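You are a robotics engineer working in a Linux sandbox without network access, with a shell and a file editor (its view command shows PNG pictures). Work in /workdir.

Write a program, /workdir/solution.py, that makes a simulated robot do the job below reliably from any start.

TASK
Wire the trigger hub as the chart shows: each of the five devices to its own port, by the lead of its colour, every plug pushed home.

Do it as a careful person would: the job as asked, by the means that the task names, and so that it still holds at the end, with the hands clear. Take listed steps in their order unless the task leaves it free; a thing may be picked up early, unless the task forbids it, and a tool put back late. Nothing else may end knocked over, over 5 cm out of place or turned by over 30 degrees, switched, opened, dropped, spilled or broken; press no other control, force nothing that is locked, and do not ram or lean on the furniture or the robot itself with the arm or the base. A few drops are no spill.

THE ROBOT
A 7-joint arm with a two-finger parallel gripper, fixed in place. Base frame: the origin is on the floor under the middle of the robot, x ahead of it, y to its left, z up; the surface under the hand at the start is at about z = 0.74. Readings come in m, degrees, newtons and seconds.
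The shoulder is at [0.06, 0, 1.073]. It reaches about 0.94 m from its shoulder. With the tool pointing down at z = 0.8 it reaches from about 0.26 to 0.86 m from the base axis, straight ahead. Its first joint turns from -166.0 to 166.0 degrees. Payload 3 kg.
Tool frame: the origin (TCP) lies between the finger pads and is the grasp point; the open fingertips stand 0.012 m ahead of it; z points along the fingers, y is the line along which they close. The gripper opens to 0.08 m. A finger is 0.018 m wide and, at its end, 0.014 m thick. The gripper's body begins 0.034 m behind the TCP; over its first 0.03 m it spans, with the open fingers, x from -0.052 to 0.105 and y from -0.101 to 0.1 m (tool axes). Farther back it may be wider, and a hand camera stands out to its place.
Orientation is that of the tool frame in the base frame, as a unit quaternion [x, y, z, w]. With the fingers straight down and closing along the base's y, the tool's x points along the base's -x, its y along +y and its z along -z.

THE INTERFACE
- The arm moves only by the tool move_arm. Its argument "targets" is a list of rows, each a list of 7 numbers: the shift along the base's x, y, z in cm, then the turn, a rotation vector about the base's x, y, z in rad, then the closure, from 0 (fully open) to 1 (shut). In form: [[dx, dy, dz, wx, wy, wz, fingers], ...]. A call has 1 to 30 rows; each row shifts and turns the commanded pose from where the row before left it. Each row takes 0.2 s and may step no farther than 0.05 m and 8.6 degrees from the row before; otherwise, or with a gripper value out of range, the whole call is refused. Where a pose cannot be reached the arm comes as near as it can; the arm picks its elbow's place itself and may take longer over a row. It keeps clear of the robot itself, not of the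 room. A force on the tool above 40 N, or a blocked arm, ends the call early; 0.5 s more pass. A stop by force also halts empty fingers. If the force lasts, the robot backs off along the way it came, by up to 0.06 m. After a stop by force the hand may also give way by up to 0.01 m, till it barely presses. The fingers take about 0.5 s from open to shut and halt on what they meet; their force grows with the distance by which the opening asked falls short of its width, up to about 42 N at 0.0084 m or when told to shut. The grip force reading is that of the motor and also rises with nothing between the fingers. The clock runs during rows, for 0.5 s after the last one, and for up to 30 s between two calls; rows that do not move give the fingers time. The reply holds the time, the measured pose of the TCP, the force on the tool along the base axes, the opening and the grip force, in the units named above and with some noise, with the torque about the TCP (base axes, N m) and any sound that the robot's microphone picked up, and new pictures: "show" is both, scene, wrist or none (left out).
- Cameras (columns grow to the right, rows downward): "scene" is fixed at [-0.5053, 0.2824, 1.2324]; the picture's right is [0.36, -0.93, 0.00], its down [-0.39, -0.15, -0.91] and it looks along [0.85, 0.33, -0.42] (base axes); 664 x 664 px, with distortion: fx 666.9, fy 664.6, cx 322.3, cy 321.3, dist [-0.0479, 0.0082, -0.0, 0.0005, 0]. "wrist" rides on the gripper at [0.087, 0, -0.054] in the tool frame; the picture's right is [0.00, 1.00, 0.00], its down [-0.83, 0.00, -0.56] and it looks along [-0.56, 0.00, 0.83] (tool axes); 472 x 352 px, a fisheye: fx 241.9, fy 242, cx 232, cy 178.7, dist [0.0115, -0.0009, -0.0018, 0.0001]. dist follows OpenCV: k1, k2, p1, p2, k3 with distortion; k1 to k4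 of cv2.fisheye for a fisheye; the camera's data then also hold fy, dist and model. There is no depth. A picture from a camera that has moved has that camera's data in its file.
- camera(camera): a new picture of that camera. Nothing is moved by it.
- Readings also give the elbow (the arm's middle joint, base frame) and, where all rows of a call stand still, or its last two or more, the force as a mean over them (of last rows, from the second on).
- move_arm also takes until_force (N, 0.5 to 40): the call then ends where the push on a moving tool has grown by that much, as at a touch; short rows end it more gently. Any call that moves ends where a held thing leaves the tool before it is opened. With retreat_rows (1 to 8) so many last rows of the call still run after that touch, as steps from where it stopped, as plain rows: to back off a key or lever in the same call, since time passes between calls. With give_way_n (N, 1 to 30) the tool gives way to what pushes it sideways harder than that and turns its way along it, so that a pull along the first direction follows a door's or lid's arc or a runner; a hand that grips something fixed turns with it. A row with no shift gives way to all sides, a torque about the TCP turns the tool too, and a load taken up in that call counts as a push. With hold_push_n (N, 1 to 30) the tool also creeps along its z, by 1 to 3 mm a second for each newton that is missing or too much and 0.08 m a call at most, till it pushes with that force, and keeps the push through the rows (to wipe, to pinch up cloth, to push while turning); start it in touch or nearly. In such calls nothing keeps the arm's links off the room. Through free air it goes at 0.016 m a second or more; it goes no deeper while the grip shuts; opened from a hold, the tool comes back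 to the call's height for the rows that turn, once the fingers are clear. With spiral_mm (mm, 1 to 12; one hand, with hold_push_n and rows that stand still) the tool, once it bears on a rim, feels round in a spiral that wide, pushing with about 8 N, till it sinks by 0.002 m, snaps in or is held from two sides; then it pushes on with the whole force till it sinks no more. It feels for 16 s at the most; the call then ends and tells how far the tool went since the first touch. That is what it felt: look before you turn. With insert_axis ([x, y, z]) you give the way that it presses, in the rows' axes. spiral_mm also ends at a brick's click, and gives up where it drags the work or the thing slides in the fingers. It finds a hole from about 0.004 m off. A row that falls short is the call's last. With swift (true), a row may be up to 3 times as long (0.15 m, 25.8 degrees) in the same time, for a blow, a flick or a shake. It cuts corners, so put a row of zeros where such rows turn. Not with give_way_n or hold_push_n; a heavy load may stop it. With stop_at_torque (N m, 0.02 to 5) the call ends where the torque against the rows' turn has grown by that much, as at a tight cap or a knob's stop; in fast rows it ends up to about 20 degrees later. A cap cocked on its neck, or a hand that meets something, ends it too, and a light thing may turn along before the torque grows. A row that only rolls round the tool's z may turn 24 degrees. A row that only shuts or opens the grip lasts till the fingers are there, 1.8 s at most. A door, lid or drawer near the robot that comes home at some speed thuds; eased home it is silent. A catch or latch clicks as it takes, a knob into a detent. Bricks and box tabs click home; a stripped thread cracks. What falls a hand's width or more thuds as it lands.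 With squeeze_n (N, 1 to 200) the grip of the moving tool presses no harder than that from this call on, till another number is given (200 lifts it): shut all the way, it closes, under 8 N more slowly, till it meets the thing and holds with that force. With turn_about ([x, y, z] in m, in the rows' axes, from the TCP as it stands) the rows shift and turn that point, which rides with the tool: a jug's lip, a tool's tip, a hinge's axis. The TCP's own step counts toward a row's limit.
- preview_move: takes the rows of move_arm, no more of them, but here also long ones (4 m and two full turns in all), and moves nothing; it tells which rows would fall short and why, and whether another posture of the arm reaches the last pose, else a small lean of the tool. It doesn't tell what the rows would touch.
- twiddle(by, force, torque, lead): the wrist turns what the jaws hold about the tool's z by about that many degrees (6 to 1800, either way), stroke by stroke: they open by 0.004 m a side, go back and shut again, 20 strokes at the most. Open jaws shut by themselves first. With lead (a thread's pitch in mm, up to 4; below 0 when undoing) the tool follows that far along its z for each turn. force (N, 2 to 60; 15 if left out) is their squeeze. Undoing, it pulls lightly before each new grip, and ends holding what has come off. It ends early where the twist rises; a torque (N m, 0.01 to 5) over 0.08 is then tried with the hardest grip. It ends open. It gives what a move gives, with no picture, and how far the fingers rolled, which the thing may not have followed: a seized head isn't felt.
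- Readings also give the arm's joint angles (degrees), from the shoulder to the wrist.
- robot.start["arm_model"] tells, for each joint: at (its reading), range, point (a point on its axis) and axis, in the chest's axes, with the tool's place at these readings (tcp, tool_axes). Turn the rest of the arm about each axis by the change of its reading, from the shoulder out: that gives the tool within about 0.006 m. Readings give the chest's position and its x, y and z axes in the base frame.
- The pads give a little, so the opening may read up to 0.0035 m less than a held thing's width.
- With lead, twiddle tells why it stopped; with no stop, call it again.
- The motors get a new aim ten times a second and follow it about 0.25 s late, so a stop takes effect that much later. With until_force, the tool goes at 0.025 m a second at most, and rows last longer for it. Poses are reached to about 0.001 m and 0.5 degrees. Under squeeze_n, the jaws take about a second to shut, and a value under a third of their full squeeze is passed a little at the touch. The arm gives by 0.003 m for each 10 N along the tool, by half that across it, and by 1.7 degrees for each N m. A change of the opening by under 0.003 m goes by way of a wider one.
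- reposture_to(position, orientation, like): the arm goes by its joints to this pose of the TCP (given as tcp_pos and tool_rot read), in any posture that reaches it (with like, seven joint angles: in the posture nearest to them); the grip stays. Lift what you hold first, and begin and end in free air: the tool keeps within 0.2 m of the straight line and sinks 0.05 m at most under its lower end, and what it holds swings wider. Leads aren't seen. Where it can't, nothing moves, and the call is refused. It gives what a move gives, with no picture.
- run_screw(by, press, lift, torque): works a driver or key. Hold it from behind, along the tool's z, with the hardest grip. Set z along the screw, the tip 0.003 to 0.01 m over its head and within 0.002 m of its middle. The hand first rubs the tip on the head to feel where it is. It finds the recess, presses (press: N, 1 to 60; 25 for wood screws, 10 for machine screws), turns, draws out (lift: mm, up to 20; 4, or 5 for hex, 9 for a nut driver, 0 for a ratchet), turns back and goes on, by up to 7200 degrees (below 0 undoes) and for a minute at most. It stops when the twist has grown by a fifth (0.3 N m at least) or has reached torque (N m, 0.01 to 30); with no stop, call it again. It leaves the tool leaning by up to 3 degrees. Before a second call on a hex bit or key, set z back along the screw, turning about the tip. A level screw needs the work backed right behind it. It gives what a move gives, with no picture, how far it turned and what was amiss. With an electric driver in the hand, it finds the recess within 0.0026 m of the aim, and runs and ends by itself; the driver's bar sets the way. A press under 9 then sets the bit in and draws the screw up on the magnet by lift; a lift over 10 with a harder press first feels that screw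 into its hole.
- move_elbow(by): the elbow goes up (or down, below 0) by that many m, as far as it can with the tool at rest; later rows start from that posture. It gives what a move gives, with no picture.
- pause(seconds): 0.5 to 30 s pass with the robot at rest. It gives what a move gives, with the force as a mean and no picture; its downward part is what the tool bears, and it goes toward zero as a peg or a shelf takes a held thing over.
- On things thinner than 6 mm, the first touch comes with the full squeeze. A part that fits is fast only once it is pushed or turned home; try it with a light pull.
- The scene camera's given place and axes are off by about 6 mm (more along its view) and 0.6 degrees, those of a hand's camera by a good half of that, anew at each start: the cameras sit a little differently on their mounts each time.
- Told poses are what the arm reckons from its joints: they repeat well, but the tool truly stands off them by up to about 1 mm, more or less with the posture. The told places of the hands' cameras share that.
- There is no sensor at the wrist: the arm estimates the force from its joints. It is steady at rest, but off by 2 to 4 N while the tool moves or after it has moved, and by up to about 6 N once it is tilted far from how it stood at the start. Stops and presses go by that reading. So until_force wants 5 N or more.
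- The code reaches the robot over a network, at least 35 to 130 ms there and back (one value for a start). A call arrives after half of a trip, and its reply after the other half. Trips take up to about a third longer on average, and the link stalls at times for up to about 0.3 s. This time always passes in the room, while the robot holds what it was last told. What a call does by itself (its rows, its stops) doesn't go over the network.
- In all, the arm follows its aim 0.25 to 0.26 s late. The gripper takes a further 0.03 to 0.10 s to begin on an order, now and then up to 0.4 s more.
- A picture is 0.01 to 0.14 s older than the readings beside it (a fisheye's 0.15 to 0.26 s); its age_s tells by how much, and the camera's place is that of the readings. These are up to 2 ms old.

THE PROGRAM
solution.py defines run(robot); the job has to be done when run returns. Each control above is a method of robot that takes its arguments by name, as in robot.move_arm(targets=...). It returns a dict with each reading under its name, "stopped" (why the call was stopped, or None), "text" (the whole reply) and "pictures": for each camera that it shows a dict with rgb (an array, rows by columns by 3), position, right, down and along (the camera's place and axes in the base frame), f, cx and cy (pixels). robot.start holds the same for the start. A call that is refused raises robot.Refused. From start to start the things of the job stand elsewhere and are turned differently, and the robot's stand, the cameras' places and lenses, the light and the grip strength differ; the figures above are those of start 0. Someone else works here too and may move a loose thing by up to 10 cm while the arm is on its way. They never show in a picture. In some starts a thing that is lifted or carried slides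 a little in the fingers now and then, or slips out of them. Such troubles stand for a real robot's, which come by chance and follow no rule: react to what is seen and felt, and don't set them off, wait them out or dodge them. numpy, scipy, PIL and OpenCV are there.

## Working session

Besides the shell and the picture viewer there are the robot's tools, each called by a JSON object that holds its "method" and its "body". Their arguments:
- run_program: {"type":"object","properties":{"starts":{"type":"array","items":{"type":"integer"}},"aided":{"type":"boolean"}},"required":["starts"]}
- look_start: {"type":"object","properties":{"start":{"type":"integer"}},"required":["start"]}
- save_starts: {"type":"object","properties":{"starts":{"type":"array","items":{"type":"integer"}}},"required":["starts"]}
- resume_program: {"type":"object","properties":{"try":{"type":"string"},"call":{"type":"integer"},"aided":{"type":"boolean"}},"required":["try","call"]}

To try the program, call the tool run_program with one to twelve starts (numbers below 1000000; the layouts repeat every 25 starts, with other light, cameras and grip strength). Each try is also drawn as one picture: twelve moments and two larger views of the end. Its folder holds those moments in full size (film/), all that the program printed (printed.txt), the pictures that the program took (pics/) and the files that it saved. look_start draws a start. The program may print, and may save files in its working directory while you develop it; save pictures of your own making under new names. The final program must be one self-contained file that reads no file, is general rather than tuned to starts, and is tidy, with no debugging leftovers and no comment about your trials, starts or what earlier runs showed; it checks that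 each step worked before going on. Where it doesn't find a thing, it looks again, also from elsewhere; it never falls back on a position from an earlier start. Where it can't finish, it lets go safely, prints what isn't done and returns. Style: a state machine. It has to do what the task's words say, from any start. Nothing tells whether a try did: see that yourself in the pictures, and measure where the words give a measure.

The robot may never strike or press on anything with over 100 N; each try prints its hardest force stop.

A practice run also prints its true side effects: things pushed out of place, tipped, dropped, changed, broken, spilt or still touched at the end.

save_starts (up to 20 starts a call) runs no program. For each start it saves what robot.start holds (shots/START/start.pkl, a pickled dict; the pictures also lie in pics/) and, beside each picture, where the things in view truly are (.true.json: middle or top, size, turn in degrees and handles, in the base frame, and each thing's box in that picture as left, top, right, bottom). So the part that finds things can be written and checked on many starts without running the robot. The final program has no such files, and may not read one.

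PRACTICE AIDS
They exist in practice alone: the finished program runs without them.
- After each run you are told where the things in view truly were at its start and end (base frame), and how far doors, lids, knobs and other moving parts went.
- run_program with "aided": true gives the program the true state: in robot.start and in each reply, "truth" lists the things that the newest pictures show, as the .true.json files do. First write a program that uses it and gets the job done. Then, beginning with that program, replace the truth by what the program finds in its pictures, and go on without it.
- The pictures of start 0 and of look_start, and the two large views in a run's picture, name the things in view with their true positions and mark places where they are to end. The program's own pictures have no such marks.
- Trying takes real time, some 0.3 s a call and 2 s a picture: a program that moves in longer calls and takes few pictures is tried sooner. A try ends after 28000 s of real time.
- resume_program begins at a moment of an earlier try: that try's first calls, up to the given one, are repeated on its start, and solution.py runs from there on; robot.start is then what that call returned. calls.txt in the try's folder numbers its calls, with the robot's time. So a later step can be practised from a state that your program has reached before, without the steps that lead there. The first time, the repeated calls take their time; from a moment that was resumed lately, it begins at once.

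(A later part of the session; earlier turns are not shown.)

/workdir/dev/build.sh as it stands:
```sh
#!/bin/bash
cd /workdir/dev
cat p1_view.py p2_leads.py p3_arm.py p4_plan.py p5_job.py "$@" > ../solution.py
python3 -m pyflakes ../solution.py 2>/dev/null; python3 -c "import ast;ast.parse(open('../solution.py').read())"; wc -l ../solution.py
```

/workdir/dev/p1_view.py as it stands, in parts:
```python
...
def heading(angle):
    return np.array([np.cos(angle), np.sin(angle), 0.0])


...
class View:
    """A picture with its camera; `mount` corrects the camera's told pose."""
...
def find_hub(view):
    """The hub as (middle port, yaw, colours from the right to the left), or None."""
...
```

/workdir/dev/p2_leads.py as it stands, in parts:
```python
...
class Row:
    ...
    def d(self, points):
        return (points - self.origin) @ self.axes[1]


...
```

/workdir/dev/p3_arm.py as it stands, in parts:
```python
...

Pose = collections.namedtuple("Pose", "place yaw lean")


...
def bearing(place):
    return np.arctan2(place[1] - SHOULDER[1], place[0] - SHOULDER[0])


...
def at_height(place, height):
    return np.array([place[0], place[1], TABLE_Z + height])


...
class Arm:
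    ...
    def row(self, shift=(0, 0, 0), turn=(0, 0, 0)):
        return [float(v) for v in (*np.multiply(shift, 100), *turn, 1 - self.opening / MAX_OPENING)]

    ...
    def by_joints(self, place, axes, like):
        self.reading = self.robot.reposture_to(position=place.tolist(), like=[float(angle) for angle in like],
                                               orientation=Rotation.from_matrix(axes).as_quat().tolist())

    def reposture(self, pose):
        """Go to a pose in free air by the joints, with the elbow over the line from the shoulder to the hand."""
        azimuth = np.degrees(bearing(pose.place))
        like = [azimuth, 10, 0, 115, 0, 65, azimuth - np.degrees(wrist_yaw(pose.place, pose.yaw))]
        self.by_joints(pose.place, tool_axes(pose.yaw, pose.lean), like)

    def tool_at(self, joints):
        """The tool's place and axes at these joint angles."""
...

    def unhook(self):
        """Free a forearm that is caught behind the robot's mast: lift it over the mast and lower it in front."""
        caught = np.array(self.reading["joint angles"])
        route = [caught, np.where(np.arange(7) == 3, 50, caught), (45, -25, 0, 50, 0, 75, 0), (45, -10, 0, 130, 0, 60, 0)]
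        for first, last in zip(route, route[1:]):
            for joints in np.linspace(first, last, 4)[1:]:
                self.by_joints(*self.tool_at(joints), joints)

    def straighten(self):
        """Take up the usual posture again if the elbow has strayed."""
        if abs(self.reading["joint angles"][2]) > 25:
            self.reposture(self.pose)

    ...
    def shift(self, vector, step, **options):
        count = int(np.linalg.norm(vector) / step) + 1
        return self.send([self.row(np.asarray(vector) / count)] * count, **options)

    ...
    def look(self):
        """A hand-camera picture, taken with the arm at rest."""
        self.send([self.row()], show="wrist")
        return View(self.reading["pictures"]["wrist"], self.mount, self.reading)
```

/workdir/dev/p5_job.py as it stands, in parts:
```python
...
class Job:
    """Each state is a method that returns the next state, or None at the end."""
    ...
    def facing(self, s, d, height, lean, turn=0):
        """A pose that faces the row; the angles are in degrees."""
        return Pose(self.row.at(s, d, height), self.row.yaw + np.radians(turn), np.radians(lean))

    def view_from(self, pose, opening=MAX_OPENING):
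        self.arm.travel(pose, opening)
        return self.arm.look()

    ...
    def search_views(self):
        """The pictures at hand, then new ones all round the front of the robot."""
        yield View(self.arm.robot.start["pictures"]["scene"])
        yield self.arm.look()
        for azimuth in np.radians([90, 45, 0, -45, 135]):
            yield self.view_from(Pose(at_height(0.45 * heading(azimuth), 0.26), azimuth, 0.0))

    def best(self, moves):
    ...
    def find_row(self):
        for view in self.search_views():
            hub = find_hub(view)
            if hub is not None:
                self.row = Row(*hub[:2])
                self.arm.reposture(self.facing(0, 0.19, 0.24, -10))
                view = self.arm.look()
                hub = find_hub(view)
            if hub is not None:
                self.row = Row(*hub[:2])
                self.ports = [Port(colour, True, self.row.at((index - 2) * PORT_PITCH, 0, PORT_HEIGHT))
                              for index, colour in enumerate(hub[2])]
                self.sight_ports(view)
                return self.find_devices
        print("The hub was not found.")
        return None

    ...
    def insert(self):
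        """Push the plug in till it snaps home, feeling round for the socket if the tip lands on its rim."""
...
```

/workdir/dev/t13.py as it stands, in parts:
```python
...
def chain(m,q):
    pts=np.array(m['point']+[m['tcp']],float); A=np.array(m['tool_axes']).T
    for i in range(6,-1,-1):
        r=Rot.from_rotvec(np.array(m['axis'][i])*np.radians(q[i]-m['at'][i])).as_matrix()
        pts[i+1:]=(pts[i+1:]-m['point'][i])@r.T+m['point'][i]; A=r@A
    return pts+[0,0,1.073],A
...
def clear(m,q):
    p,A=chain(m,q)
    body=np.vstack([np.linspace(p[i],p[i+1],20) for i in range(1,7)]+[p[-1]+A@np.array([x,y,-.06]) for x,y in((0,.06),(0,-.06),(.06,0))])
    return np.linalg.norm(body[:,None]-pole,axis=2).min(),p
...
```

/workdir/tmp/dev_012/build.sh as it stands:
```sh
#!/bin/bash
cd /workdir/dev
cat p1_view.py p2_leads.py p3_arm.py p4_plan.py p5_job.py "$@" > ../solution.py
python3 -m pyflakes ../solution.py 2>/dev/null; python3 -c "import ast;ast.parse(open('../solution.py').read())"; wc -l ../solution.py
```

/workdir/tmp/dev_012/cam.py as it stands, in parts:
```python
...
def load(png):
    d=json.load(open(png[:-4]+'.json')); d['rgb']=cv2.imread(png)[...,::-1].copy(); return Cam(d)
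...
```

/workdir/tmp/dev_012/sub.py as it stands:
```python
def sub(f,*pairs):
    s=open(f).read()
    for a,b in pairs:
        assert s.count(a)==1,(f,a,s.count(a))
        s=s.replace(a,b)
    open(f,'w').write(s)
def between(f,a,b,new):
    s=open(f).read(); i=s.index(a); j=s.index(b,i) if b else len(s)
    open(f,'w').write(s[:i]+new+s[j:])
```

```bash
cd /workdir/dev; cat > t16.py <<'E'
import pickle,numpy as np,glob,sys,cv2
exec(open('t13.py').read().split('for s in')[0])
sys.path.insert(0,'/workdir'); from solution import View,find_hub
np.set_printoptions(precision=3,suppress=True,linewidth=200)
R=[]
for f in glob.glob('../shots/*/start.pkl'):
    s=int(f.split('/')[2]); d=pickle.load(open(f,'rb')); m=d['arm_model']; q=np.array(m['at'])
    p,A=chain(m,q)
    w=d['pictures']['wrist']['rgb'].astype(np.float32); sm=w[::4,::4].reshape(-1,3); t=np.median(sm[sm.mean(1)>=np.median(sm.mean(1))],0)
    noise=np.median(np.abs(w-cv2.GaussianBlur(w,(0,0),1.5))[120:230,150:320])/t.mean()
    h=find_hub(View(d['pictures']['scene']))
    R.append((np.degrees(np.arctan2(p[7][1],p[7][0]-.06)),s,q.round(),p[7],'clr %.3f'%clear(m,q)[0],'cast',(t/t[1]).round(2)[[0,2]],int(t.mean()),'%.3f'%noise,None if h is None else h[0][:2].round(2)))
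for r in sorted(R,key=lambda r:-r[0]): print('%.0f'%r[0],*r[1:])
E
python3 t16.py
```

```text
138 186 [ 52. -44.  77. 132.  46.  68. 104.] [-0.298  0.326  1.018] clr 0.085 cast [0.98 0.99] 178 0.003 None
137 161 [ 55. -54.  65. 131.  48.  82.  99.] [-0.268  0.311  1.083] clr 0.078 cast [1.05 0.93] 156 0.008 [0.02 0.73]
130 111 [ 60. -41.  59. 133.  36.  74. 101.] [-0.228  0.342  1.095] clr 0.025 cast [0.99 0.96] 159 0.009 [0.03 0.71]
128 36 [ 57. -41.  61. 134.  37.  73.  98.] [-0.212  0.351  1.079] clr 0.020 cast [0.95 0.99] 133 0.005 [0.04 0.73]
125 11 [ 54. -38.  67. 140.  39.  63.  95.] [-0.194  0.362  1.02 ] clr 0.004 cast [0.98 0.98] 177 0.004 [0.02 0.71]
122 79 [ 58. -48.  52. 138.  36.  79.  90.] [-0.152  0.343  1.11 ] clr 0.020 cast [0.97 0.97] 157 0.007 [0.13 0.72]
120 61 [ 56. -43.  53. 135.  34.  77.  91.] [-0.154  0.365  1.11 ] clr 0.023 cast [0.98 0.94] 157 0.010 [0.02 0.74]
120 354 [ 60. -41.  52. 139.  33.  72.  93.] [-0.148  0.358  1.083] clr 0.031 cast [0.98 0.94] 155 0.006 [0.09 0.7 ]
118 103 [125.   6.  -7. 108.   1.  66. 118.] [-0.218  0.516  1.093] clr 0.106 cast [1.01 0.96] 202 0.007 [0.2  0.74]
118 104 [124.   7.  -6. 111.   1.  63. 117.] [-0.215  0.517  1.068] clr 0.107 cast [0.99 1.  ] 144 0.009 [0.16 0.74]
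116 53 [ 54. -46.  55. 144.  39.  71.  85.] [-0.116  0.357  1.054] clr 0.040 cast [0.95 0.99] 167 0.010 [0.17 0.74]
115 107 [ 95.  -9.  20. 123.   3.  65. 113.] [-0.155  0.46   1.105] clr 0.114 cast [0.97 0.99] 134 0.007 [0.04 0.74]
115 328 [ 83.  -6.  32. 128.   4.  57. 112.] [-0.154  0.46   1.047] clr 0.113 cast [0.94 0.99] 134 0.004 [0.16 0.74]
114 229 [ 98. -10.  15. 130.   3.  60. 112.] [-0.138  0.448  1.072] clr 0.120 cast [1.01 0.96] 178 0.005 [0.14 0.72]
113 329 [ 81. -10.  30. 123.   6.  65. 109.] [-0.139  0.465  1.105] clr 0.116 cast [1.01 0.93] 193 0.007 [0.14 0.75]
113 236 [ 43.  -8.  68. 131.  10.  52. 105.] [-0.135  0.467  1.014] clr 0.108 cast [1.01 0.92] 152 0.004 None
108 254 [ 58. -16.  46. 126.  12.  65.  98.] [-0.09  0.47  1.1 ] clr 0.119 cast [1.04 0.92] 154 0.012 [0.16 0.75]
106 303 [ 51. -17.  52. 126.  15.  66.  95.] [-0.079  0.474  1.101] clr 0.117 cast [0.99 0.99] 200 0.007 [0.17 0.73]
106 304 [ 47. -13.  58. 136.  14.  52.  95.] [-0.071  0.463  1.009] clr 0.125 cast [1.02 0.98] 147 0.011 [0.11 0.73]
106 29 [ 74. -25.  32. 151.  17.  52.  93.] [-0.048  0.382  1.007] clr 0.130 cast [1.02 0.92] 165 0.008 [0.14 0.74]
105 28 [ 47.  -7.  56. 129.   7.  55.  99.] [-0.069  0.495  1.035] clr 0.147 cast [0.78 1.12] 162 0.011 [0.2  0.74]
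104 336 [ 38. -20.  60. 123.  19.  68.  89.] [-0.06   0.486  1.107] clr 0.112 cast [0.98 0.96] 164 0.006 [0.04 0.73]
104 157 [ 37. -17.  65. 133.  18.  56.  90.] [-0.055  0.475  1.027] clr 0.119 cast [0.93 1.01] 163 0.009 [0.02 0.74]
103 7 [ 56. -19.  46. 143.  17.  52.  90.] [-0.039  0.433  1.008] clr 0.132 cast [0.97 0.97] 160 0.008 [0.02 0.74]
97 78 [ 66. -35.  27. 144.  16.  69.  82.] [0.014 0.379 1.103] clr 0.154 cast [0.96 0.96] 149 0.005 [0.18 0.72]
96 207 [ 74.  -4.  22. 122.   1.  62.  95.] [0.004 0.526 1.076] clr 0.195 cast [0.89 1.06] 157 0.005 [0.06 0.73]
96 261 [ 96.   1.  -0. 122.  -0.  57.  96.] [0.005 0.542 1.038] clr 0.201 cast [0.98 0.98] 157 0.007 [0.03 0.75]
94 86 [ 61. -23.  31. 139.  13.  61.  83.] [0.029 0.434 1.072] clr 0.168 cast [1.02 0.98] 122 0.005 [0.01 0.71]
94 257 [ 59. -24.  32. 141.  15.  60.  82.] [0.033 0.424 1.062] clr 0.167 cast [1.02 0.93] 208 0.004 [0.05 0.72]
93 178 [ 50. -13.  41. 129.  10.  61.  86.] [0.031 0.489 1.074] clr 0.176 cast [0.98 0.99] 126 0.006 [0.16 0.72]
91 279 [ 63. -21.  26. 139.  11.  60.  82.] [0.053 0.435 1.068] clr 0.185 cast [0.94 0.98] 168 0.007 [0.14 0.73]
89 5 [ 86.  -1.   2. 121.   0.  60.  88.] [0.073 0.54  1.064] clr 0.224 cast [0.98 0.96] 139 0.005 [0.1  0.74]
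88 204 [ 73. -30.  14. 147.   8.  63.  82.] [0.072 0.384 1.077] clr 0.204 cast [0.96 0.96] 173 0.004 [0.13 0.74]
88 357 [ 73. -27.  16. 154.   9.  52.  81.] [0.073 0.377 1.012] clr 0.205 cast [0.99 0.92] 157 0.003 [0.02 0.74]
87 128 [ 70. -27.  15. 143.   8.  64.  81.] [0.08  0.404 1.086] clr 0.206 cast [0.97 0.96] 194 0.005 [0.18 0.73]
87 3 [ 72.  -6.  15. 128.   2.  58.  86.] [0.086 0.507 1.053] clr 0.222 cast [1.   0.92] 138 0.010 [0.19 0.74]
86 57 [ 73. -19.  13. 143.   5.  56.  83.] [0.087 0.427 1.043] clr 0.216 cast [0.98 1.03] 129 0.012 [0.04 0.73]
85 332 [ 76. -28.   9. 151.   5.  57.  81.] [0.093 0.378 1.04 ] clr 0.222 cast [1.04 0.92] 187 0.004 [0.03 0.73]
85 4 [ 71. -15.  13. 134.   4.  61.  82.] [0.102 0.461 1.075] clr 0.222 cast [0.96 0.98] 141 0.010 [0.11 0.72]
84 129 [ 76. -26.   8. 148.   4.  58.  81.] [0.099 0.394 1.051] clr 0.224 cast [1.   0.99] 115 0.013 [0.12 0.72]
76 282 [ 74. -29.   2. 158.   1.  50.  75.] [0.148 0.345 1.002] clr 0.255 cast [0.95 1.03] 164 0.009 [0.04 0.73]
75 154 [ 74.  -6.   1. 122.   0.  64.  75.] [0.194 0.5   1.094] clr 0.257 cast [0.99 0.97] 140 0.004 [0.12 0.74]
70 55 [ 70. -13.   0. 131.   0.  62.  70.] [0.218 0.447 1.087] clr 0.263 cast [0.99 0.99] 136 0.011 [0.08 0.73]
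70 0 [ 69.   1.   1. 128.  -0.  51.  70.] [0.238 0.498 1.004] clr 0.265 cast [0.99 0.97] 144 0.011 [0.25 0.75]
70 153 [ 70. -18.   0. 135.   0.  63.  70.] [0.215 0.423 1.089] clr 0.268 cast [0.99 0.93] 131 0.008 [0.16 0.74]
69 278 [ 68. -11.   1. 137.   0.  53.  69.] [0.227 0.437 1.029] clr 0.262 cast [1.03 0.96] 156 0.007 [0.2  0.71]
67 311 [ 67. -15.   1. 134.   0.  61.  67.] [0.238 0.425 1.078] clr 0.266 cast [1.01 0.91] 148 0.009 [0.01 0.72]
64 132 [ 61.  -4.   2. 120.   0.  64.  64.] [0.296 0.475 1.095] clr 0.266 cast [0.99 0.92] 154 0.006 [0.01 0.69]
59 286 [ 59. -17.   0. 143.   0.  54.  59.] [0.279 0.372 1.034] clr 0.268 cast [1.01 0.94] 122 0.004 [0.05 0.74]
59 82 [ 57. -11.   1. 128.   0.  63.  58.] [0.313 0.417 1.091] clr 0.264 cast [0.97 0.97] 163 0.003 [0.01 0.75]
57 232 [ 57.  -4.   0. 122.   0.  62.  57.] [0.345 0.441 1.081] clr 0.270 cast [0.97 0.97] 158 0.003 [0.06 0.74]
57 307 [ 56.  -4.   0. 122.   0.  62.  57.] [0.348 0.439 1.078] clr 0.270 cast [0.96 0.99] 203 0.006 [0.04 0.73]
56 179 [ 55.  -5.   0. 122.   0.  63.  55.] [0.356 0.432 1.084] clr 0.271 cast [1.01 0.97] 177 0.004 [0.12 0.74]
54 30 [ 53.  -5.   1. 122.   0.  62.  54.] [0.366 0.423 1.083] clr 0.271 cast [0.95 0.97] 166 0.007 [0.09 0.73]
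53 203 [ 53.  -3.   0. 125.   0.  59.  53.] [0.371 0.42  1.056] clr 0.272 cast [0.99 0.94] 177 0.004 [0.17 0.73]
52 182 [ 52. -14.   0. 136.   0.  58.  52.] [0.343 0.364 1.057] clr 0.266 cast [0.99 0.96] 157 0.004 [0.02 0.73]
51 353 [ 74. -26. -21. 138. -10.  67.  60.] [0.321 0.327 1.107] clr 0.284 cast [1.05 0.95] 151 0.010 [0.18 0.72]
50 211 [ 54. -17.  -4. 138.  -1.  59.  51.] [0.344 0.342 1.063] clr 0.272 cast [0.99 0.92] 148 0.003 [0.05 0.74]
49 136 [ 48. -11.   1. 139.   0.  52.  49.] [0.365 0.347 1.018] clr 0.268 cast [1.02 0.91] 131 0.011 [0.02 0.74]
47 32 [ 47. -14.  -1. 143.  -0.  51.  47.] [0.363 0.322 1.015] clr 0.268 cast [1.01 0.97] 193 0.005 [0.07 0.76]
46 228 [ 45. -11.   1. 126.   0.  65.  46.] [0.402 0.354 1.104] clr 0.269 cast [0.98 0.94] 146 0.004 None
39 253 [ 38. -13.   1. 135.   0.  58.  39.] [0.423 0.293 1.058] clr 0.267 cast [0.92 1.05] 107 0.005 [0.2  0.75]
31 10 [ 29. -19.   2. 140.   1.  59.  30.] [0.431 0.222 1.066] clr 0.258 cast [0.99 0.97] 157 0.005 [ 0.68 -0.19]
22 2 [ 25. -35.  -3. 151.  -2.  65.  23.] [0.389 0.13  1.08 ] clr 0.256 cast [1.01 0.97] 136 0.013 [ 0.68 -0.22]
15 1 [ 15. -35.   0. 153.   0.  62.  15.] [0.401 0.091 1.068] clr 0.230 cast [0.97 0.93] 140 0.009 [ 0.68 -0.16]
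-25 9 [-23. -29.  -1. 145.  -1.  64. -24.] [ 0.411 -0.161  1.091] clr 0.141 cast [0.97 0.97] 154 0.013 [ 0.7  -0.14]
-53 8 [  1. -28. -48. 135. -22.  66. -35.] [ 0.33  -0.355  1.086] clr 0.195 cast [0.99 0.96] 158 0.005 [ 0.68 -0.05]
-72 6 [-71. -29.  -1. 152.  -1.  56. -72.] [ 0.175 -0.356  1.039] clr 0.175 cast [1.03 0.93] 176 0.004 None
```

```bash
cd /workdir/dev; python3 - <<'E'
from sub import *
between('p3_arm.py','    def unhook(self):','    def straighten(self):','''    def swing_to(self, pose):
        """Go to a pose in free air by the joints; a forearm that is caught behind the robot's mast is freed first."""
        try:
            self.reposture(pose)
        except self.robot.Refused:
            if bearing(self.place) < np.radians(100):
                raise
            route = [self.reading["joint angles"], *OVER_THE_MAST]
            for first, last in zip(route, route[1:]):
                for joints in np.linspace(first, last, 4)[1:]:
                    self.by_joints(*self.tool_at(joints), joints)
            self.reposture(pose)

''')
sub('p3_arm.py',('''
Pose = collections''','''OVER_THE_MAST = [(55, -55, 65, 130, 45, 80, 100), (55, -55, 65, 50, 45, 80, 100),       # joint angles: off it, up,
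                 (45, -25, 0, 50, 0, 75, 0), (45, -10, 0, 130, 0, 60, 0)]               # over it, down in front

Pose = collections'''))
sub('p5_job.py',('''        for azimuth in np.radians([90, 45, 0, -45, 135]):
            yield self.view_from(Pose(at_height(0.45 * heading(azimuth), 0.26), azimuth, 0.0))
''','''        for azimuth in sorted(np.radians([90, 45, 0, -45, -90]), key=lambda a: abs(a - bearing(self.arm.place))):
            self.arm.swing_to(Pose(at_height(0.45 * heading(azimuth), 0.26), azimuth, 0.0))
            yield self.arm.look()
'''),('self.arm.reposture(self.facing(0, 0.19, 0.24, -10))','self.arm.swing_to(self.facing(0, 0.19, 0.24, -10))'))
E
cat > e6.py <<'E'

def run(robot):
    J=Job(robot); arm=J.arm
    b=arm.by_joints; n=[0]
    def bj(*a):
        try: b(*a)
        except robot.Refused: print('refused',np.round(a[2])); raise
        n[0]+=1
        if arm.reading['stopped']: print('stopped',arm.reading['stopped'])
    arm.by_joints=bj
    try: r=J.find_row()
    except Exception as e: r=e
    print(r and getattr(r,'__name__',r),n,J.row and J.row.origin.round(3),arm.reading['joint angles'],arm.reading['time_s'])
E
./build.sh e6.py
```

```text
1310 ../solution.py
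```

{"method": "run_program", "body": {"starts": [61,79,53,354,186,36,236,228,103,336,78,6], "aided": true}}

```text
start 61: the program ran to its end; ended at 26 s after 15 calls; force stops 0; side effects: none; picture: runs/020_start61/film.png
truly, at the start (base frame, m): blue lead middle [-0.037, 0.618, 0.743]; blue plug middle [-0.252, 0.616, 0.746], turned 90.0 degrees; blue plug middle [0.179, 0.62, 0.746], turned -88.0 degrees; red lead middle [-0.059, 0.57, 0.743]; red plug middle [-0.273, 0.579, 0.746], turned 87.0 degrees; red plug middle [0.154, 0.56, 0.746], turned -93.0 degrees; yellow lead middle [0.099, 0.689, 0.743]; yellow plug middle [0.314, 0.678, 0.746], turned -93.0 degrees; yellow plug middle [-0.117, 0.698, 0.746], turned 87.0 degrees; green lead middle [0.069, 0.539, 0.743]; green plug middle [0.282, 0.556, 0.746], turned -85.0 degrees; green plug middle [-0.144, 0.522, 0.746], turned 95.0 degrees; purple lead middle [0.11, 0.597, 0.743]; purple plug middle [0.323, 0.62, 0.746], turned -83.0 degrees; purple plug middle [-0.103, 0.578, 0.746], turned 96.0 degrees
truly, at the end (base frame, m): blue lead middle [-0.037, 0.618, 0.743]; blue plug middle [-0.252, 0.616, 0.746], turned 90.0 degrees; blue plug middle [0.179, 0.62, 0.746], turned -88.0 degrees; red lead middle [-0.059, 0.57, 0.743]; red plug middle [-0.273, 0.579, 0.746], turned 87.0 degrees; red plug middle [0.154, 0.56, 0.746], turned -93.0 degrees; yellow lead middle [0.099, 0.689, 0.743]; yellow plug middle [0.314, 0.678, 0.746], turned -93.0 degrees; yellow plug middle [-0.117, 0.698, 0.746], turned 87.0 degrees; green lead middle [0.069, 0.539, 0.743]; green plug middle [0.282, 0.556, 0.746], turned -85.0 degrees; green plug middle [-0.144, 0.522, 0.746], turned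 95.0 degrees; purple lead middle [0.11, 0.597, 0.743]; purple plug middle [0.323, 0.62, 0.746], turned -83.0 degrees; purple plug middle [-0.103, 0.578, 0.746], turned 96.0 degrees; wiring chart middle [0.035, 0.924, 0.873], turned 0.0 degrees
refused [ 94.  10.   0. 115.   0.  65.   4.]
find_devices [13] [0.033 0.731 0.74 ] [91.4, 12.3, 2.5, 114.6, 0.4, 63.1, 3.6] 25.7

start 79: the program ran to its end; ended at 3 s after 2 calls; force stops 0; side effects: none; picture: runs/020_start79/film.png
truly, at the start (base frame, m): blue lead middle [0.085, 0.636, 0.743]; blue plug middle [-0.131, 0.641, 0.746], turned 89.0 degrees; blue plug middle [0.3, 0.63, 0.746], turned -91.0 degrees; red lead middle [0.097, 0.523, 0.743]; red plug middle [-0.113, 0.488, 0.746], turned 98.0 degrees; red plug middle [0.307, 0.554, 0.746], turned -83.0 degrees; yellow lead middle [0.169, 0.661, 0.743]; yellow plug middle [0.385, 0.645, 0.746], turned -94.0 degrees; yellow plug middle [-0.046, 0.675, 0.746], turned 86.0 degrees; green lead middle [0.049, 0.545, 0.744]; green plug middle [0.258, 0.503, 0.746], turned -102.0 degrees; green plug middle [-0.161, 0.578, 0.746], turned 82.0 degrees; purple lead middle [0.21, 0.584, 0.743]; purple plug middle [0.424, 0.583, 0.746], turned -90.0 degrees; purple plug middle [-0.003, 0.583, 0.746], turned 90.0 degrees
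truly, at the end (base frame, m): blue lead middle [0.085, 0.636, 0.743]; blue plug middle [-0.131, 0.641, 0.746], turned 89.0 degrees; blue plug middle [0.3, 0.63, 0.746], turned -91.0 degrees; red lead middle [0.097, 0.523, 0.743]; red plug middle [-0.113, 0.488, 0.746], turned 98.0 degrees; red plug middle [0.307, 0.554, 0.746], turned -83.0 degrees; yellow lead middle [0.169, 0.661, 0.743]; yellow plug middle [0.385, 0.645, 0.746], turned -94.0 degrees; yellow plug middle [-0.046, 0.675, 0.746], turned 86.0 degrees; green lead middle [0.049, 0.545, 0.744]; green plug middle [0.258, 0.503, 0.746], turned -102.0 degrees; green plug middle [-0.161, 0.578, 0.746], turned 82.0 degrees; purple lead middle [0.21, 0.584, 0.743]; purple plug middle [0.424, 0.583, 0.746], turned -90.0 degrees; purple plug middle [-0.003, 0.583, 0.746], turned 90.0 degrees
refused [ 83.  10.   0. 115.   0.  65.  -6.]
refused [ 57. -50.  56. 135.  39.  80.  94.]
it found no way there; nothing moved [0] [0.129 0.724 0.74 ] [57.8, -47.8, 51.5, 137.7, 36.2, 79.3, 90.3] 0.0

start 53: the program ran to its end; ended at 25 s after 15 calls; force stops 0; side effects: none; picture: runs/020_start53/film.png
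truly, at the start (base frame, m): blue lead middle [0.248, 0.631, 0.743]; blue plug middle [0.032, 0.636, 0.746], turned 88.0 degrees; blue plug middle [0.463, 0.624, 0.746], turned -92.0 degrees; red lead middle [0.038, 0.563, 0.743]; red plug middle [-0.176, 0.567, 0.746], turned 89.0 degrees; red plug middle [0.251, 0.559, 0.746], turned -91.0 degrees; yellow lead middle [0.309, 0.673, 0.743]; yellow plug middle [0.525, 0.66, 0.746], turned -93.0 degrees; yellow plug middle [0.094, 0.684, 0.746], turned 87.0 degrees; green lead middle [0.344, 0.53, 0.743]; green plug middle [0.557, 0.545, 0.746], turned -86.0 degrees; green plug middle [0.131, 0.516, 0.746], turned 94.0 degrees; purple lead middle [0.235, 0.592, 0.743]; purple plug middle [0.449, 0.586, 0.746], turned -91.0 degrees; purple plug middle [0.022, 0.596, 0.746], turned 89.0 degrees
truly, at the end (base frame, m): blue lead middle [0.248, 0.631, 0.743]; blue plug middle [0.032, 0.636, 0.746], turned 88.0 degrees; blue plug middle [0.463, 0.624, 0.746], turned -92.0 degrees; red lead middle [0.038, 0.563, 0.743]; red plug middle [-0.176, 0.567, 0.746], turned 89.0 degrees; red plug middle [0.251, 0.559, 0.746], turned -91.0 degrees; yellow lead middle [0.309, 0.673, 0.743]; yellow plug middle [0.525, 0.66, 0.746], turned -93.0 degrees; yellow plug middle [0.094, 0.684, 0.746], turned 87.0 degrees; green lead middle [0.344, 0.53, 0.743]; green plug middle [0.557, 0.545, 0.746], turned -86.0 degrees; green plug middle [0.131, 0.516, 0.746], turned 94.0 degrees; purple lead middle [0.235, 0.592, 0.743]; purple plug middle [0.449, 0.586, 0.746], turned -91.0 degrees; purple plug middle [0.022, 0.596, 0.746], turned 89.0 degrees; wiring chart middle [0.157, 0.923, 0.873], turned 0.0 degrees
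refused [ 78.  10.   0. 115.   0.  65. -12.]
find_devices [13] [0.185 0.728 0.74 ] [76.4, 13.2, 2.8, 113.4, -2.8, 63.2, -9.6] 25.0

start 354: the program ran to its end; ended at 22 s after 15 calls; force stops 0; side effects: none; picture: runs/020_start354/film.png
truly, at the start (base frame, m): blue lead middle [0.085, 0.636, 0.743]; blue plug middle [-0.131, 0.641, 0.746], turned 89.0 degrees; blue plug middle [0.3, 0.63, 0.746], turned -91.0 degrees; red lead middle [0.097, 0.523, 0.743]; red plug middle [-0.113, 0.488, 0.746], turned 98.0 degrees; red plug middle [0.307, 0.554, 0.746], turned -83.0 degrees; yellow lead middle [0.169, 0.661, 0.743]; yellow plug middle [0.385, 0.645, 0.746], turned -94.0 degrees; yellow plug middle [-0.046, 0.675, 0.746], turned 86.0 degrees; green lead middle [0.049, 0.545, 0.744]; green plug middle [0.258, 0.503, 0.746], turned -102.0 degrees; green plug middle [-0.161, 0.578, 0.746], turned 82.0 degrees; purple lead middle [0.21, 0.584, 0.743]; purple plug middle [0.424, 0.583, 0.746], turned -90.0 degrees; purple plug middle [-0.003, 0.583, 0.746], turned 90.0 degrees
truly, at the end (base frame, m): blue lead middle [0.085, 0.636, 0.743]; blue plug middle [-0.131, 0.641, 0.746], turned 89.0 degrees; blue plug middle [0.3, 0.63, 0.746], turned -91.0 degrees; red lead middle [0.097, 0.523, 0.743]; red plug middle [-0.113, 0.488, 0.746], turned 98.0 degrees; red plug middle [0.307, 0.554, 0.746], turned -83.0 degrees; yellow lead middle [0.169, 0.661, 0.743]; yellow plug middle [0.385, 0.645, 0.746], turned -94.0 degrees; yellow plug middle [-0.046, 0.675, 0.746], turned 86.0 degrees; green lead middle [0.049, 0.545, 0.744]; green plug middle [0.258, 0.503, 0.746], turned -102.0 degrees; green plug middle [-0.161, 0.578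, 0.746], turned 82.0 degrees; purple lead middle [0.21, 0.584, 0.743]; purple plug middle [0.424, 0.583, 0.746], turned -90.0 degrees; purple plug middle [-0.003, 0.583, 0.746], turned 90.0 degrees; wiring chart middle [0.135, 0.924, 0.873], turned 0.0 degrees
refused [ 86.  10.   0. 115.   0.  65.  -4.]
find_devices [13] [0.127 0.729 0.74 ] [83.6, 4.8, 2.8, 124.9, -0.8, 60.2, -2.9] 21.9

start 186: the program ran to its end; ended at 27 s after 16 calls; force stops 0; side effects: none; picture: runs/020_start186/film.png
truly, at the start (base frame, m): blue lead middle [-0.036, 0.618, 0.743]; blue plug middle [-0.252, 0.616, 0.746], turned 90.0 degrees; blue plug middle [0.179, 0.619, 0.746], turned -88.0 degrees; red lead middle [-0.059, 0.57, 0.743]; red plug middle [-0.272, 0.579, 0.746], turned 87.0 degrees; red plug middle [0.155, 0.56, 0.746], turned -93.0 degrees; yellow lead middle [0.099, 0.688, 0.743]; yellow plug middle [0.315, 0.678, 0.746], turned -93.0 degrees; yellow plug middle [-0.117, 0.698, 0.746], turned 87.0 degrees; green lead middle [0.069, 0.539, 0.743]; green plug middle [0.282, 0.556, 0.746], turned -85.0 degrees; green plug middle [-0.144, 0.522, 0.746], turned 95.0 degrees; purple lead middle [0.11, 0.597, 0.743]; purple plug middle [0.323, 0.62, 0.746], turned -83.0 degrees; purple plug middle [-0.102, 0.578, 0.746], turned 96.0 degrees
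truly, at the end (base frame, m): blue lead middle [-0.036, 0.618, 0.743]; blue plug middle [-0.252, 0.616, 0.746], turned 90.0 degrees; blue plug middle [0.179, 0.619, 0.746], turned -88.0 degrees; red lead middle [-0.059, 0.57, 0.743]; red plug middle [-0.272, 0.579, 0.746], turned 87.0 degrees; red plug middle [0.155, 0.56, 0.746], turned -93.0 degrees; yellow lead middle [0.099, 0.688, 0.743]; yellow plug middle [0.315, 0.678, 0.746], turned -93.0 degrees; yellow plug middle [-0.117, 0.698, 0.746], turned 87.0 degrees; green lead middle [0.069, 0.539, 0.743]; green plug middle [0.282, 0.556, 0.746], turned -85.0 degrees; green plug middle [-0.144, 0.522, 0.746], turned 95.0 degrees; purple lead middle [0.11, 0.597, 0.743]; purple plug middle [0.323, 0.62, 0.746], turned -83.0 degrees; purple plug middle [-0.102, 0.578, 0.746], turned 96.0 degrees; wiring chart middle [0.035, 0.924, 0.873], turned 0.0 degrees
refused [ 94.  10.   0. 115.   0.  65.   3.]
find_devices [13] [0.035 0.722 0.74 ] [90.4, 8.7, 3.2, 119.7, -0.1, 61.7, 3.1] 27.2

start 36: the program ran to its end; ended at 25 s after 15 calls; force stops 0; side effects: none; picture: runs/020_start36/film.png
truly, at the start (base frame, m): blue lead middle [-0.036, 0.618, 0.743]; blue plug middle [-0.252, 0.616, 0.746], turned 90.0 degrees; blue plug middle [0.179, 0.619, 0.746], turned -88.0 degrees; red lead middle [-0.059, 0.57, 0.743]; red plug middle [-0.272, 0.579, 0.746], turned 87.0 degrees; red plug middle [0.155, 0.56, 0.746], turned -93.0 degrees; yellow lead middle [0.099, 0.688, 0.743]; yellow plug middle [0.315, 0.678, 0.746], turned -93.0 degrees; yellow plug middle [-0.117, 0.698, 0.746], turned 87.0 degrees; green lead middle [0.069, 0.539, 0.743]; green plug middle [0.282, 0.556,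 0.746], turned -85.0 degrees; green plug middle [-0.144, 0.522, 0.746], turned 95.0 degrees; purple lead middle [0.11, 0.597, 0.743]; purple plug middle [0.323, 0.62, 0.746], turned -83.0 degrees; purple plug middle [-0.102, 0.578, 0.746], turned 96.0 degrees
truly, at the end (base frame, m): blue lead middle [-0.036, 0.618, 0.743]; blue plug middle [-0.252, 0.616, 0.746], turned 90.0 degrees; blue plug middle [0.179, 0.619, 0.746], turned -88.0 degrees; red lead middle [-0.059, 0.57, 0.743]; red plug middle [-0.272, 0.579, 0.746], turned 87.0 degrees; red plug middle [0.155, 0.56, 0.746], turned -93.0 degrees; yellow lead middle [0.099, 0.688, 0.743]; yellow plug middle [0.315, 0.678, 0.746], turned -93.0 degrees; yellow plug middle [-0.117, 0.698, 0.746], turned 87.0 degrees; green lead middle [0.069, 0.539, 0.743]; green plug middle [0.282, 0.556, 0.746], turned -85.0 degrees; green plug middle [-0.144, 0.522, 0.746], turned 95.0 degrees; purple lead middle [0.11, 0.597, 0.743]; purple plug middle [0.323, 0.62, 0.746], turned -83.0 degrees; purple plug middle [-0.102, 0.578, 0.746], turned 96.0 degrees; wiring chart middle [0.035, 0.924, 0.873], turned 0.0 degrees
refused [ 92.  10.   0. 115.   0.  65.   2.]
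find_devices [13] [0.033 0.732 0.74 ] [92.9, 10.5, -0.9, 117.1, 0.6, 62.2, 1.6] 24.6

start 236: the program ran to its end; ended at 9 s after 3 calls; force stops 0; side effects: none; picture: runs/020_start236/film.png
truly, at the start (base frame, m): blue lead middle [-0.037, 0.618, 0.743]; blue plug middle [-0.252, 0.616, 0.746], turned 90.0 degrees; blue plug middle [0.179, 0.62, 0.746], turned -88.0 degrees; red lead middle [-0.059, 0.57, 0.743]; red plug middle [-0.273, 0.579, 0.746], turned 87.0 degrees; red plug middle [0.154, 0.56, 0.746], turned -93.0 degrees; yellow lead middle [0.099, 0.689, 0.743]; yellow plug middle [0.314, 0.678, 0.746], turned -93.0 degrees; yellow plug middle [-0.117, 0.698, 0.746], turned 87.0 degrees; green lead middle [0.069, 0.539, 0.743]; green plug middle [0.282, 0.556, 0.746], turned -85.0 degrees; green plug middle [-0.144, 0.522, 0.746], turned 95.0 degrees; purple lead middle [0.11, 0.597, 0.743]; purple plug middle [0.323, 0.62, 0.746], turned -83.0 degrees; purple plug middle [-0.103, 0.578, 0.746], turned 96.0 degrees
truly, at the end (base frame, m): blue lead middle [-0.037, 0.618, 0.743]; blue plug middle [-0.252, 0.616, 0.746], turned 90.0 degrees; blue plug middle [0.179, 0.62, 0.746], turned -88.0 degrees; red lead middle [-0.059, 0.57, 0.743]; red plug middle [-0.273, 0.579, 0.746], turned 87.0 degrees; red plug middle [0.154, 0.56, 0.746], turned -93.0 degrees; yellow lead middle [0.099, 0.689, 0.743]; yellow plug middle [0.314, 0.678, 0.746], turned -93.0 degrees; yellow plug middle [-0.117, 0.698, 0.746], turned 87.0 degrees; green lead middle [0.069, 0.539, 0.743]; green plug middle [0.282, 0.556, 0.746], turned -85.0 degrees; green plug middle [-0.144, 0.522, 0.746], turned 95.0 degrees; purple lead middle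 [0.11, 0.597, 0.743]; purple plug middle [0.323, 0.62, 0.746], turned -83.0 degrees; purple plug middle [-0.103, 0.578, 0.746], turned 96.0 degrees; wiring chart middle [0.035, 0.924, 0.873], turned 0.0 degrees
find_devices [1] [0.032 0.725 0.74 ] [90.0, 9.8, 3.6, 118.1, 0.0, 62.2, 4.1] 8.5

start 228: the program ran to its end; ended at 11 s after 5 calls; force stops 0; side effects: none; picture: runs/020_start228/film.png
truly, at the start (base frame, m): blue lead middle [0.248, 0.631, 0.743]; blue plug middle [0.033, 0.636, 0.746], turned 88.0 degrees; blue plug middle [0.463, 0.624, 0.746], turned -92.0 degrees; red lead middle [0.038, 0.563, 0.743]; red plug middle [-0.176, 0.567, 0.746], turned 89.0 degrees; red plug middle [0.252, 0.559, 0.746], turned -91.0 degrees; yellow lead middle [0.31, 0.672, 0.743]; yellow plug middle [0.525, 0.66, 0.746], turned -93.0 degrees; yellow plug middle [0.094, 0.684, 0.746], turned 87.0 degrees; green lead middle [0.344, 0.53, 0.743]; green plug middle [0.558, 0.545, 0.746], turned -86.0 degrees; green plug middle [0.131, 0.516, 0.746], turned 94.0 degrees; purple lead middle [0.235, 0.592, 0.743]; purple plug middle [0.449, 0.586, 0.746], turned -91.0 degrees; purple plug middle [0.022, 0.596, 0.746], turned 89.0 degrees
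truly, at the end (base frame, m): blue lead middle [0.248, 0.631, 0.743]; blue plug middle [0.033, 0.636, 0.746], turned 88.0 degrees; blue plug middle [0.463, 0.624, 0.746], turned -92.0 degrees; red lead middle [0.038, 0.563, 0.743]; red plug middle [-0.176, 0.567, 0.746], turned 89.0 degrees; red plug middle [0.252, 0.559, 0.746], turned -91.0 degrees; yellow lead middle [0.31, 0.672, 0.743]; yellow plug middle [0.525, 0.66, 0.746], turned -93.0 degrees; yellow plug middle [0.094, 0.684, 0.746], turned 87.0 degrees; green lead middle [0.344, 0.53, 0.743]; green plug middle [0.558, 0.545, 0.746], turned -86.0 degrees; green plug middle [0.131, 0.516, 0.746], turned 94.0 degrees; purple lead middle [0.235, 0.592, 0.743]; purple plug middle [0.449, 0.586, 0.746], turned -91.0 degrees; purple plug middle [0.022, 0.596, 0.746], turned 89.0 degrees; wiring chart middle [0.157, 0.923, 0.873], turned 0.0 degrees
find_devices [2] [0.19  0.731 0.74 ] [73.8, 12.3, 3.3, 114.8, -3.2, 62.8, -11.3] 10.9

start 103: the program ran to its end; ended at 8 s after 2 calls; force stops 0; side effects: none; picture: runs/020_start103/film.png
truly, at the start (base frame, m): blue lead middle [0.248, 0.631, 0.743]; blue plug middle [0.032, 0.636, 0.746], turned 88.0 degrees; blue plug middle [0.463, 0.624, 0.746], turned -92.0 degrees; red lead middle [0.038, 0.563, 0.743]; red plug middle [-0.176, 0.567, 0.746], turned 89.0 degrees; red plug middle [0.251, 0.559, 0.746], turned -91.0 degrees; yellow lead middle [0.309, 0.673, 0.743]; yellow plug middle [0.525, 0.66, 0.746], turned -93.0 degrees; yellow plug middle [0.094, 0.684, 0.746], turned 87.0 degrees; green lead middle [0.344, 0.53, 0.743]; green plug middle [0.557, 0.545, 0.746], turned -86.0 degrees; green plug middle [0.131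, 0.516, 0.746], turned 94.0 degrees; purple lead middle [0.235, 0.592, 0.743]; purple plug middle [0.449, 0.586, 0.746], turned -91.0 degrees; purple plug middle [0.022, 0.596, 0.746], turned 89.0 degrees
truly, at the end (base frame, m): blue lead middle [0.248, 0.631, 0.743]; blue plug middle [0.032, 0.636, 0.746], turned 88.0 degrees; blue plug middle [0.463, 0.624, 0.746], turned -92.0 degrees; red lead middle [0.038, 0.563, 0.743]; red plug middle [-0.176, 0.567, 0.746], turned 89.0 degrees; red plug middle [0.251, 0.559, 0.746], turned -91.0 degrees; yellow lead middle [0.309, 0.673, 0.743]; yellow plug middle [0.525, 0.66, 0.746], turned -93.0 degrees; yellow plug middle [0.094, 0.684, 0.746], turned 87.0 degrees; green lead middle [0.344, 0.53, 0.743]; green plug middle [0.557, 0.545, 0.746], turned -86.0 degrees; green plug middle [0.131, 0.516, 0.746], turned 94.0 degrees; purple lead middle [0.235, 0.592, 0.743]; purple plug middle [0.449, 0.586, 0.746], turned -91.0 degrees; purple plug middle [0.022, 0.596, 0.746], turned 89.0 degrees; wiring chart middle [0.157, 0.923, 0.873], turned 0.0 degrees
find_devices [1] [0.187 0.722 0.74 ] [74.4, 13.9, 2.0, 112.4, -3.2, 63.5, -11.7] 7.6

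start 336: the program ran to its end; ended at 7 s after 2 calls; force stops 0; side effects: none; picture: runs/020_start336/film.png
truly, at the start (base frame, m): blue lead middle [-0.037, 0.618, 0.743]; blue plug middle [-0.252, 0.616, 0.746], turned 90.0 degrees; blue plug middle [0.179, 0.62, 0.746], turned -88.0 degrees; red lead middle [-0.059, 0.57, 0.743]; red plug middle [-0.273, 0.579, 0.746], turned 87.0 degrees; red plug middle [0.154, 0.56, 0.746], turned -93.0 degrees; yellow lead middle [0.099, 0.689, 0.743]; yellow plug middle [0.314, 0.678, 0.746], turned -93.0 degrees; yellow plug middle [-0.117, 0.698, 0.746], turned 87.0 degrees; green lead middle [0.069, 0.539, 0.743]; green plug middle [0.282, 0.556, 0.746], turned -85.0 degrees; green plug middle [-0.144, 0.522, 0.746], turned 95.0 degrees; purple lead middle [0.11, 0.597, 0.743]; purple plug middle [0.323, 0.62, 0.746], turned -83.0 degrees; purple plug middle [-0.103, 0.578, 0.746], turned 96.0 degrees
truly, at the end (base frame, m): blue lead middle [-0.037, 0.618, 0.743]; blue plug middle [-0.252, 0.616, 0.746], turned 90.0 degrees; blue plug middle [0.179, 0.62, 0.746], turned -88.0 degrees; red lead middle [-0.059, 0.57, 0.743]; red plug middle [-0.273, 0.579, 0.746], turned 87.0 degrees; red plug middle [0.154, 0.56, 0.746], turned -93.0 degrees; yellow lead middle [0.099, 0.689, 0.743]; yellow plug middle [0.314, 0.678, 0.746], turned -93.0 degrees; yellow plug middle [-0.117, 0.698, 0.746], turned 87.0 degrees; green lead middle [0.069, 0.539, 0.743]; green plug middle [0.282, 0.556, 0.746], turned -85.0 degrees; green plug middle [-0.144, 0.522, 0.746], turned 95.0 degrees; purple lead middle [0.11, 0.597, 0.743]; purple plug middle [0.323, 0.62, 0.746], turned -83.0 degrees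; purple plug middle [-0.103, 0.578, 0.746], turned 96.0 degrees; wiring chart middle [0.035, 0.924, 0.873], turned 0.0 degrees
find_devices [1] [0.036 0.728 0.74 ] [91.8, 9.6, 0.3, 118.4, 0.4, 61.8, 1.7] 7.2

start 78: the program ran to its end; ended at 7 s after 2 calls; force stops 0; side effects: none; picture: runs/020_start78/film.png
truly, at the start (base frame, m): blue lead middle [0.248, 0.631, 0.743]; blue plug middle [0.033, 0.636, 0.746], turned 88.0 degrees; blue plug middle [0.463, 0.624, 0.746], turned -92.0 degrees; red lead middle [0.038, 0.563, 0.743]; red plug middle [-0.176, 0.567, 0.746], turned 89.0 degrees; red plug middle [0.252, 0.559, 0.746], turned -91.0 degrees; yellow lead middle [0.31, 0.672, 0.743]; yellow plug middle [0.525, 0.66, 0.746], turned -93.0 degrees; yellow plug middle [0.094, 0.684, 0.746], turned 87.0 degrees; green lead middle [0.344, 0.53, 0.743]; green plug middle [0.558, 0.545, 0.746], turned -86.0 degrees; green plug middle [0.131, 0.516, 0.746], turned 94.0 degrees; purple lead middle [0.235, 0.592, 0.743]; purple plug middle [0.449, 0.586, 0.746], turned -91.0 degrees; purple plug middle [0.022, 0.596, 0.746], turned 89.0 degrees
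truly, at the end (base frame, m): blue lead middle [0.248, 0.631, 0.743]; blue plug middle [0.033, 0.636, 0.746], turned 88.0 degrees; blue plug middle [0.463, 0.624, 0.746], turned -92.0 degrees; red lead middle [0.038, 0.563, 0.743]; red plug middle [-0.176, 0.567, 0.746], turned 89.0 degrees; red plug middle [0.252, 0.559, 0.746], turned -91.0 degrees; yellow lead middle [0.31, 0.672, 0.743]; yellow plug middle [0.525, 0.66, 0.746], turned -93.0 degrees; yellow plug middle [0.094, 0.684, 0.746], turned 87.0 degrees; green lead middle [0.344, 0.53, 0.743]; green plug middle [0.558, 0.545, 0.746], turned -86.0 degrees; green plug middle [0.131, 0.516, 0.746], turned 94.0 degrees; purple lead middle [0.235, 0.592, 0.743]; purple plug middle [0.449, 0.586, 0.746], turned -91.0 degrees; purple plug middle [0.022, 0.596, 0.746], turned 89.0 degrees; wiring chart middle [0.157, 0.923, 0.873], turned 0.0 degrees
find_devices [1] [0.19  0.731 0.74 ] [73.9, 10.8, 4.1, 116.9, -3.6, 62.0, -10.8] 6.6

start 6: the program ran to its end; ended at 8 s after 3 calls; force stops 0; side effects: none; picture: runs/020_start6/film.png
truly, at the start (base frame, m): blue lead middle [0.595, -0.166, 0.743]; blue plug middle [0.583, 0.049, 0.746], turned 2.0 degrees; blue plug middle [0.617, -0.381, 0.746], turned -174.0 degrees; red lead middle [0.529, -0.17, 0.743]; red plug middle [0.533, 0.043, 0.746], turned -5.0 degrees; red plug middle [0.565, -0.379, 0.746], turned -162.0 degrees; yellow lead middle [0.629, -0.157, 0.743]; yellow plug middle [0.638, -0.373, 0.746], turned -175.0 degrees; yellow plug middle [0.627, 0.059, 0.746], turned 0.0 degrees; green lead middle [0.497, -0.336, 0.743]; green plug middle [0.533, -0.546, 0.746], turned -171.0 degrees; green plug middle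 [0.464, -0.125, 0.746], turned 10.0 degrees; purple lead middle [0.578, -0.348, 0.743]; purple plug middle [0.622, -0.557, 0.746], turned -168.0 degrees; purple plug middle [0.534, -0.14, 0.746], turned 12.0 degrees
truly, at the end (base frame, m): blue lead middle [0.595, -0.166, 0.743]; blue plug middle [0.583, 0.049, 0.746], turned 2.0 degrees; blue plug middle [0.617, -0.381, 0.746], turned -174.0 degrees; red lead middle [0.529, -0.17, 0.743]; red plug middle [0.533, 0.043, 0.746], turned -5.0 degrees; red plug middle [0.565, -0.379, 0.746], turned -162.0 degrees; yellow lead middle [0.629, -0.157, 0.743]; yellow plug middle [0.638, -0.373, 0.746], turned -175.0 degrees; yellow plug middle [0.627, 0.059, 0.746], turned 0.0 degrees; green lead middle [0.497, -0.336, 0.743]; green plug middle [0.533, -0.546, 0.746], turned -171.0 degrees; green plug middle [0.464, -0.125, 0.746], turned 10.0 degrees; purple lead middle [0.578, -0.348, 0.743]; purple plug middle [0.622, -0.557, 0.746], turned -168.0 degrees; purple plug middle [0.534, -0.14, 0.746], turned 12.0 degrees; wiring chart middle [0.878, -0.21, 0.873], turned -90.0 degrees
find_devices [1] [ 0.681 -0.237  0.74 ] [-32.8, 1.4, 5.1, 129.6, -5.7, 57.7, -24.6] 8.2
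```

```bash
cd /workdir/dev; cat > e7.py <<'E'

def run(robot):
    J=Job(robot); arm=J.arm
    q=np.array(arm.reading['joint angles'])
    for v in [(0,2,0),(-2,0,0),(2,0,0),(0,0,-2),(0,0,2),(-2,2,0),(0,4,0),(-4,3,0),(-8,0,0)]:
        print(v,robot.preview_move(targets=[arm.row(np.array(v)/200)]*2)['text'][:110])
    for i in range(7):
        out=[]
        for d in (-2,2):
            j=q+d*np.eye(7)[i]
            try: arm.by_joints(*arm.tool_at(j),j); out.append('ok'); arm.by_joints(*arm.tool_at(q),q)
            except robot.Refused: out.append('no')
        print(i+1,out,arm.reading['joint angles'])
    arm.shift(np.array([0,0.025,0]),0.01); print(arm.place,arm.reading['joint angles'],arm.reading['stopped'])
    try: r=J.find_row()
    except Exception as e: r=e
    print(r and getattr(r,'__name__',r),arm.reading['joint angles'],arm.reading['time_s'])
E
./build.sh e7.py
```

```text
1314 ../solution.py
```

{"method": "run_program", "body": {"starts": [79], "aided": true}}

```text
start 79: the program ran to its end; ended at 47 s after 52 calls; force stops 0; side effects: none; picture: runs/021_start79/film.png
truly, at the start (base frame, m): blue lead middle [0.085, 0.636, 0.743]; blue plug middle [-0.131, 0.641, 0.746], turned 89.0 degrees; blue plug middle [0.3, 0.63, 0.746], turned -91.0 degrees; red lead middle [0.097, 0.523, 0.743]; red plug middle [-0.113, 0.488, 0.746], turned 98.0 degrees; red plug middle [0.307, 0.554, 0.746], turned -83.0 degrees; yellow lead middle [0.169, 0.661, 0.743]; yellow plug middle [0.385, 0.645, 0.746], turned -94.0 degrees; yellow plug middle [-0.046, 0.675, 0.746], turned 86.0 degrees; green lead middle [0.049, 0.545, 0.744]; green plug middle [0.258, 0.503, 0.746], turned -102.0 degrees; green plug middle [-0.161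, 0.578, 0.746], turned 82.0 degrees; purple lead middle [0.21, 0.584, 0.743]; purple plug middle [0.424, 0.583, 0.746], turned -90.0 degrees; purple plug middle [-0.003, 0.583, 0.746], turned 90.0 degrees
truly, at the end (base frame, m): blue lead middle [0.085, 0.636, 0.743]; blue plug middle [-0.131, 0.641, 0.746], turned 89.0 degrees; blue plug middle [0.3, 0.63, 0.746], turned -91.0 degrees; red lead middle [0.097, 0.523, 0.743]; red plug middle [-0.113, 0.488, 0.746], turned 98.0 degrees; red plug middle [0.307, 0.554, 0.746], turned -83.0 degrees; yellow lead middle [0.169, 0.661, 0.743]; yellow plug middle [0.385, 0.645, 0.746], turned -94.0 degrees; yellow plug middle [-0.046, 0.675, 0.746], turned 86.0 degrees; green lead middle [0.049, 0.545, 0.744]; green plug middle [0.258, 0.503, 0.746], turned -102.0 degrees; green plug middle [-0.161, 0.578, 0.746], turned 82.0 degrees; purple lead middle [0.21, 0.584, 0.743]; purple plug middle [0.424, 0.583, 0.746], turned -90.0 degrees; purple plug middle [-0.003, 0.583, 0.746], turned 90.0 degrees; wiring chart middle [0.135, 0.924, 0.873], turned 0.0 degrees
(0, 2, 0) every row is in reach
(-2, 0, 0) every row is in reach
(2, 0, 0) every row is in reach
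(0, 0, -2) every row is in reach
(0, 0, 2) every row is in reach
(-2, 2, 0) every row is in reach
(0, 4, 0) every row is in reach
(-4, 3, 0) every row is in reach
(-8, 0, 0) every row is in reach
1 ['ok', 'no'] [57.8, -47.8, 51.5, 137.7, 36.2, 79.3, 90.3]
2 ['ok', 'ok'] [57.9, -47.8, 51.4, 137.8, 36.2, 79.2, 90.2]
3 ['ok', 'ok'] [57.8, -47.6, 51.4, 137.6, 36.0, 79.3, 90.3]
4 ['ok', 'ok'] [57.9, -47.8, 51.4, 137.7, 36.0, 79.4, 90.5]
5 ['ok', 'ok'] [58.0, -47.8, 51.3, 137.8, 36.1, 79.2, 90.4]
6 ['ok', 'ok'] [58.0, -47.8, 51.4, 137.8, 36.1, 79.1, 90.5]
7 ['ok', 'ok'] [58.0, -47.8, 51.4, 137.8, 36.1, 79.1, 90.5]
[-0.1517  0.3679  1.1104] [54.2, -43.8, 54.0, 134.6, 35.0, 77.3, 90.6] None
find_devices [84.5, 9.5, -1.4, 118.6, -1.0, 61.8, -5.7] 46.9
```

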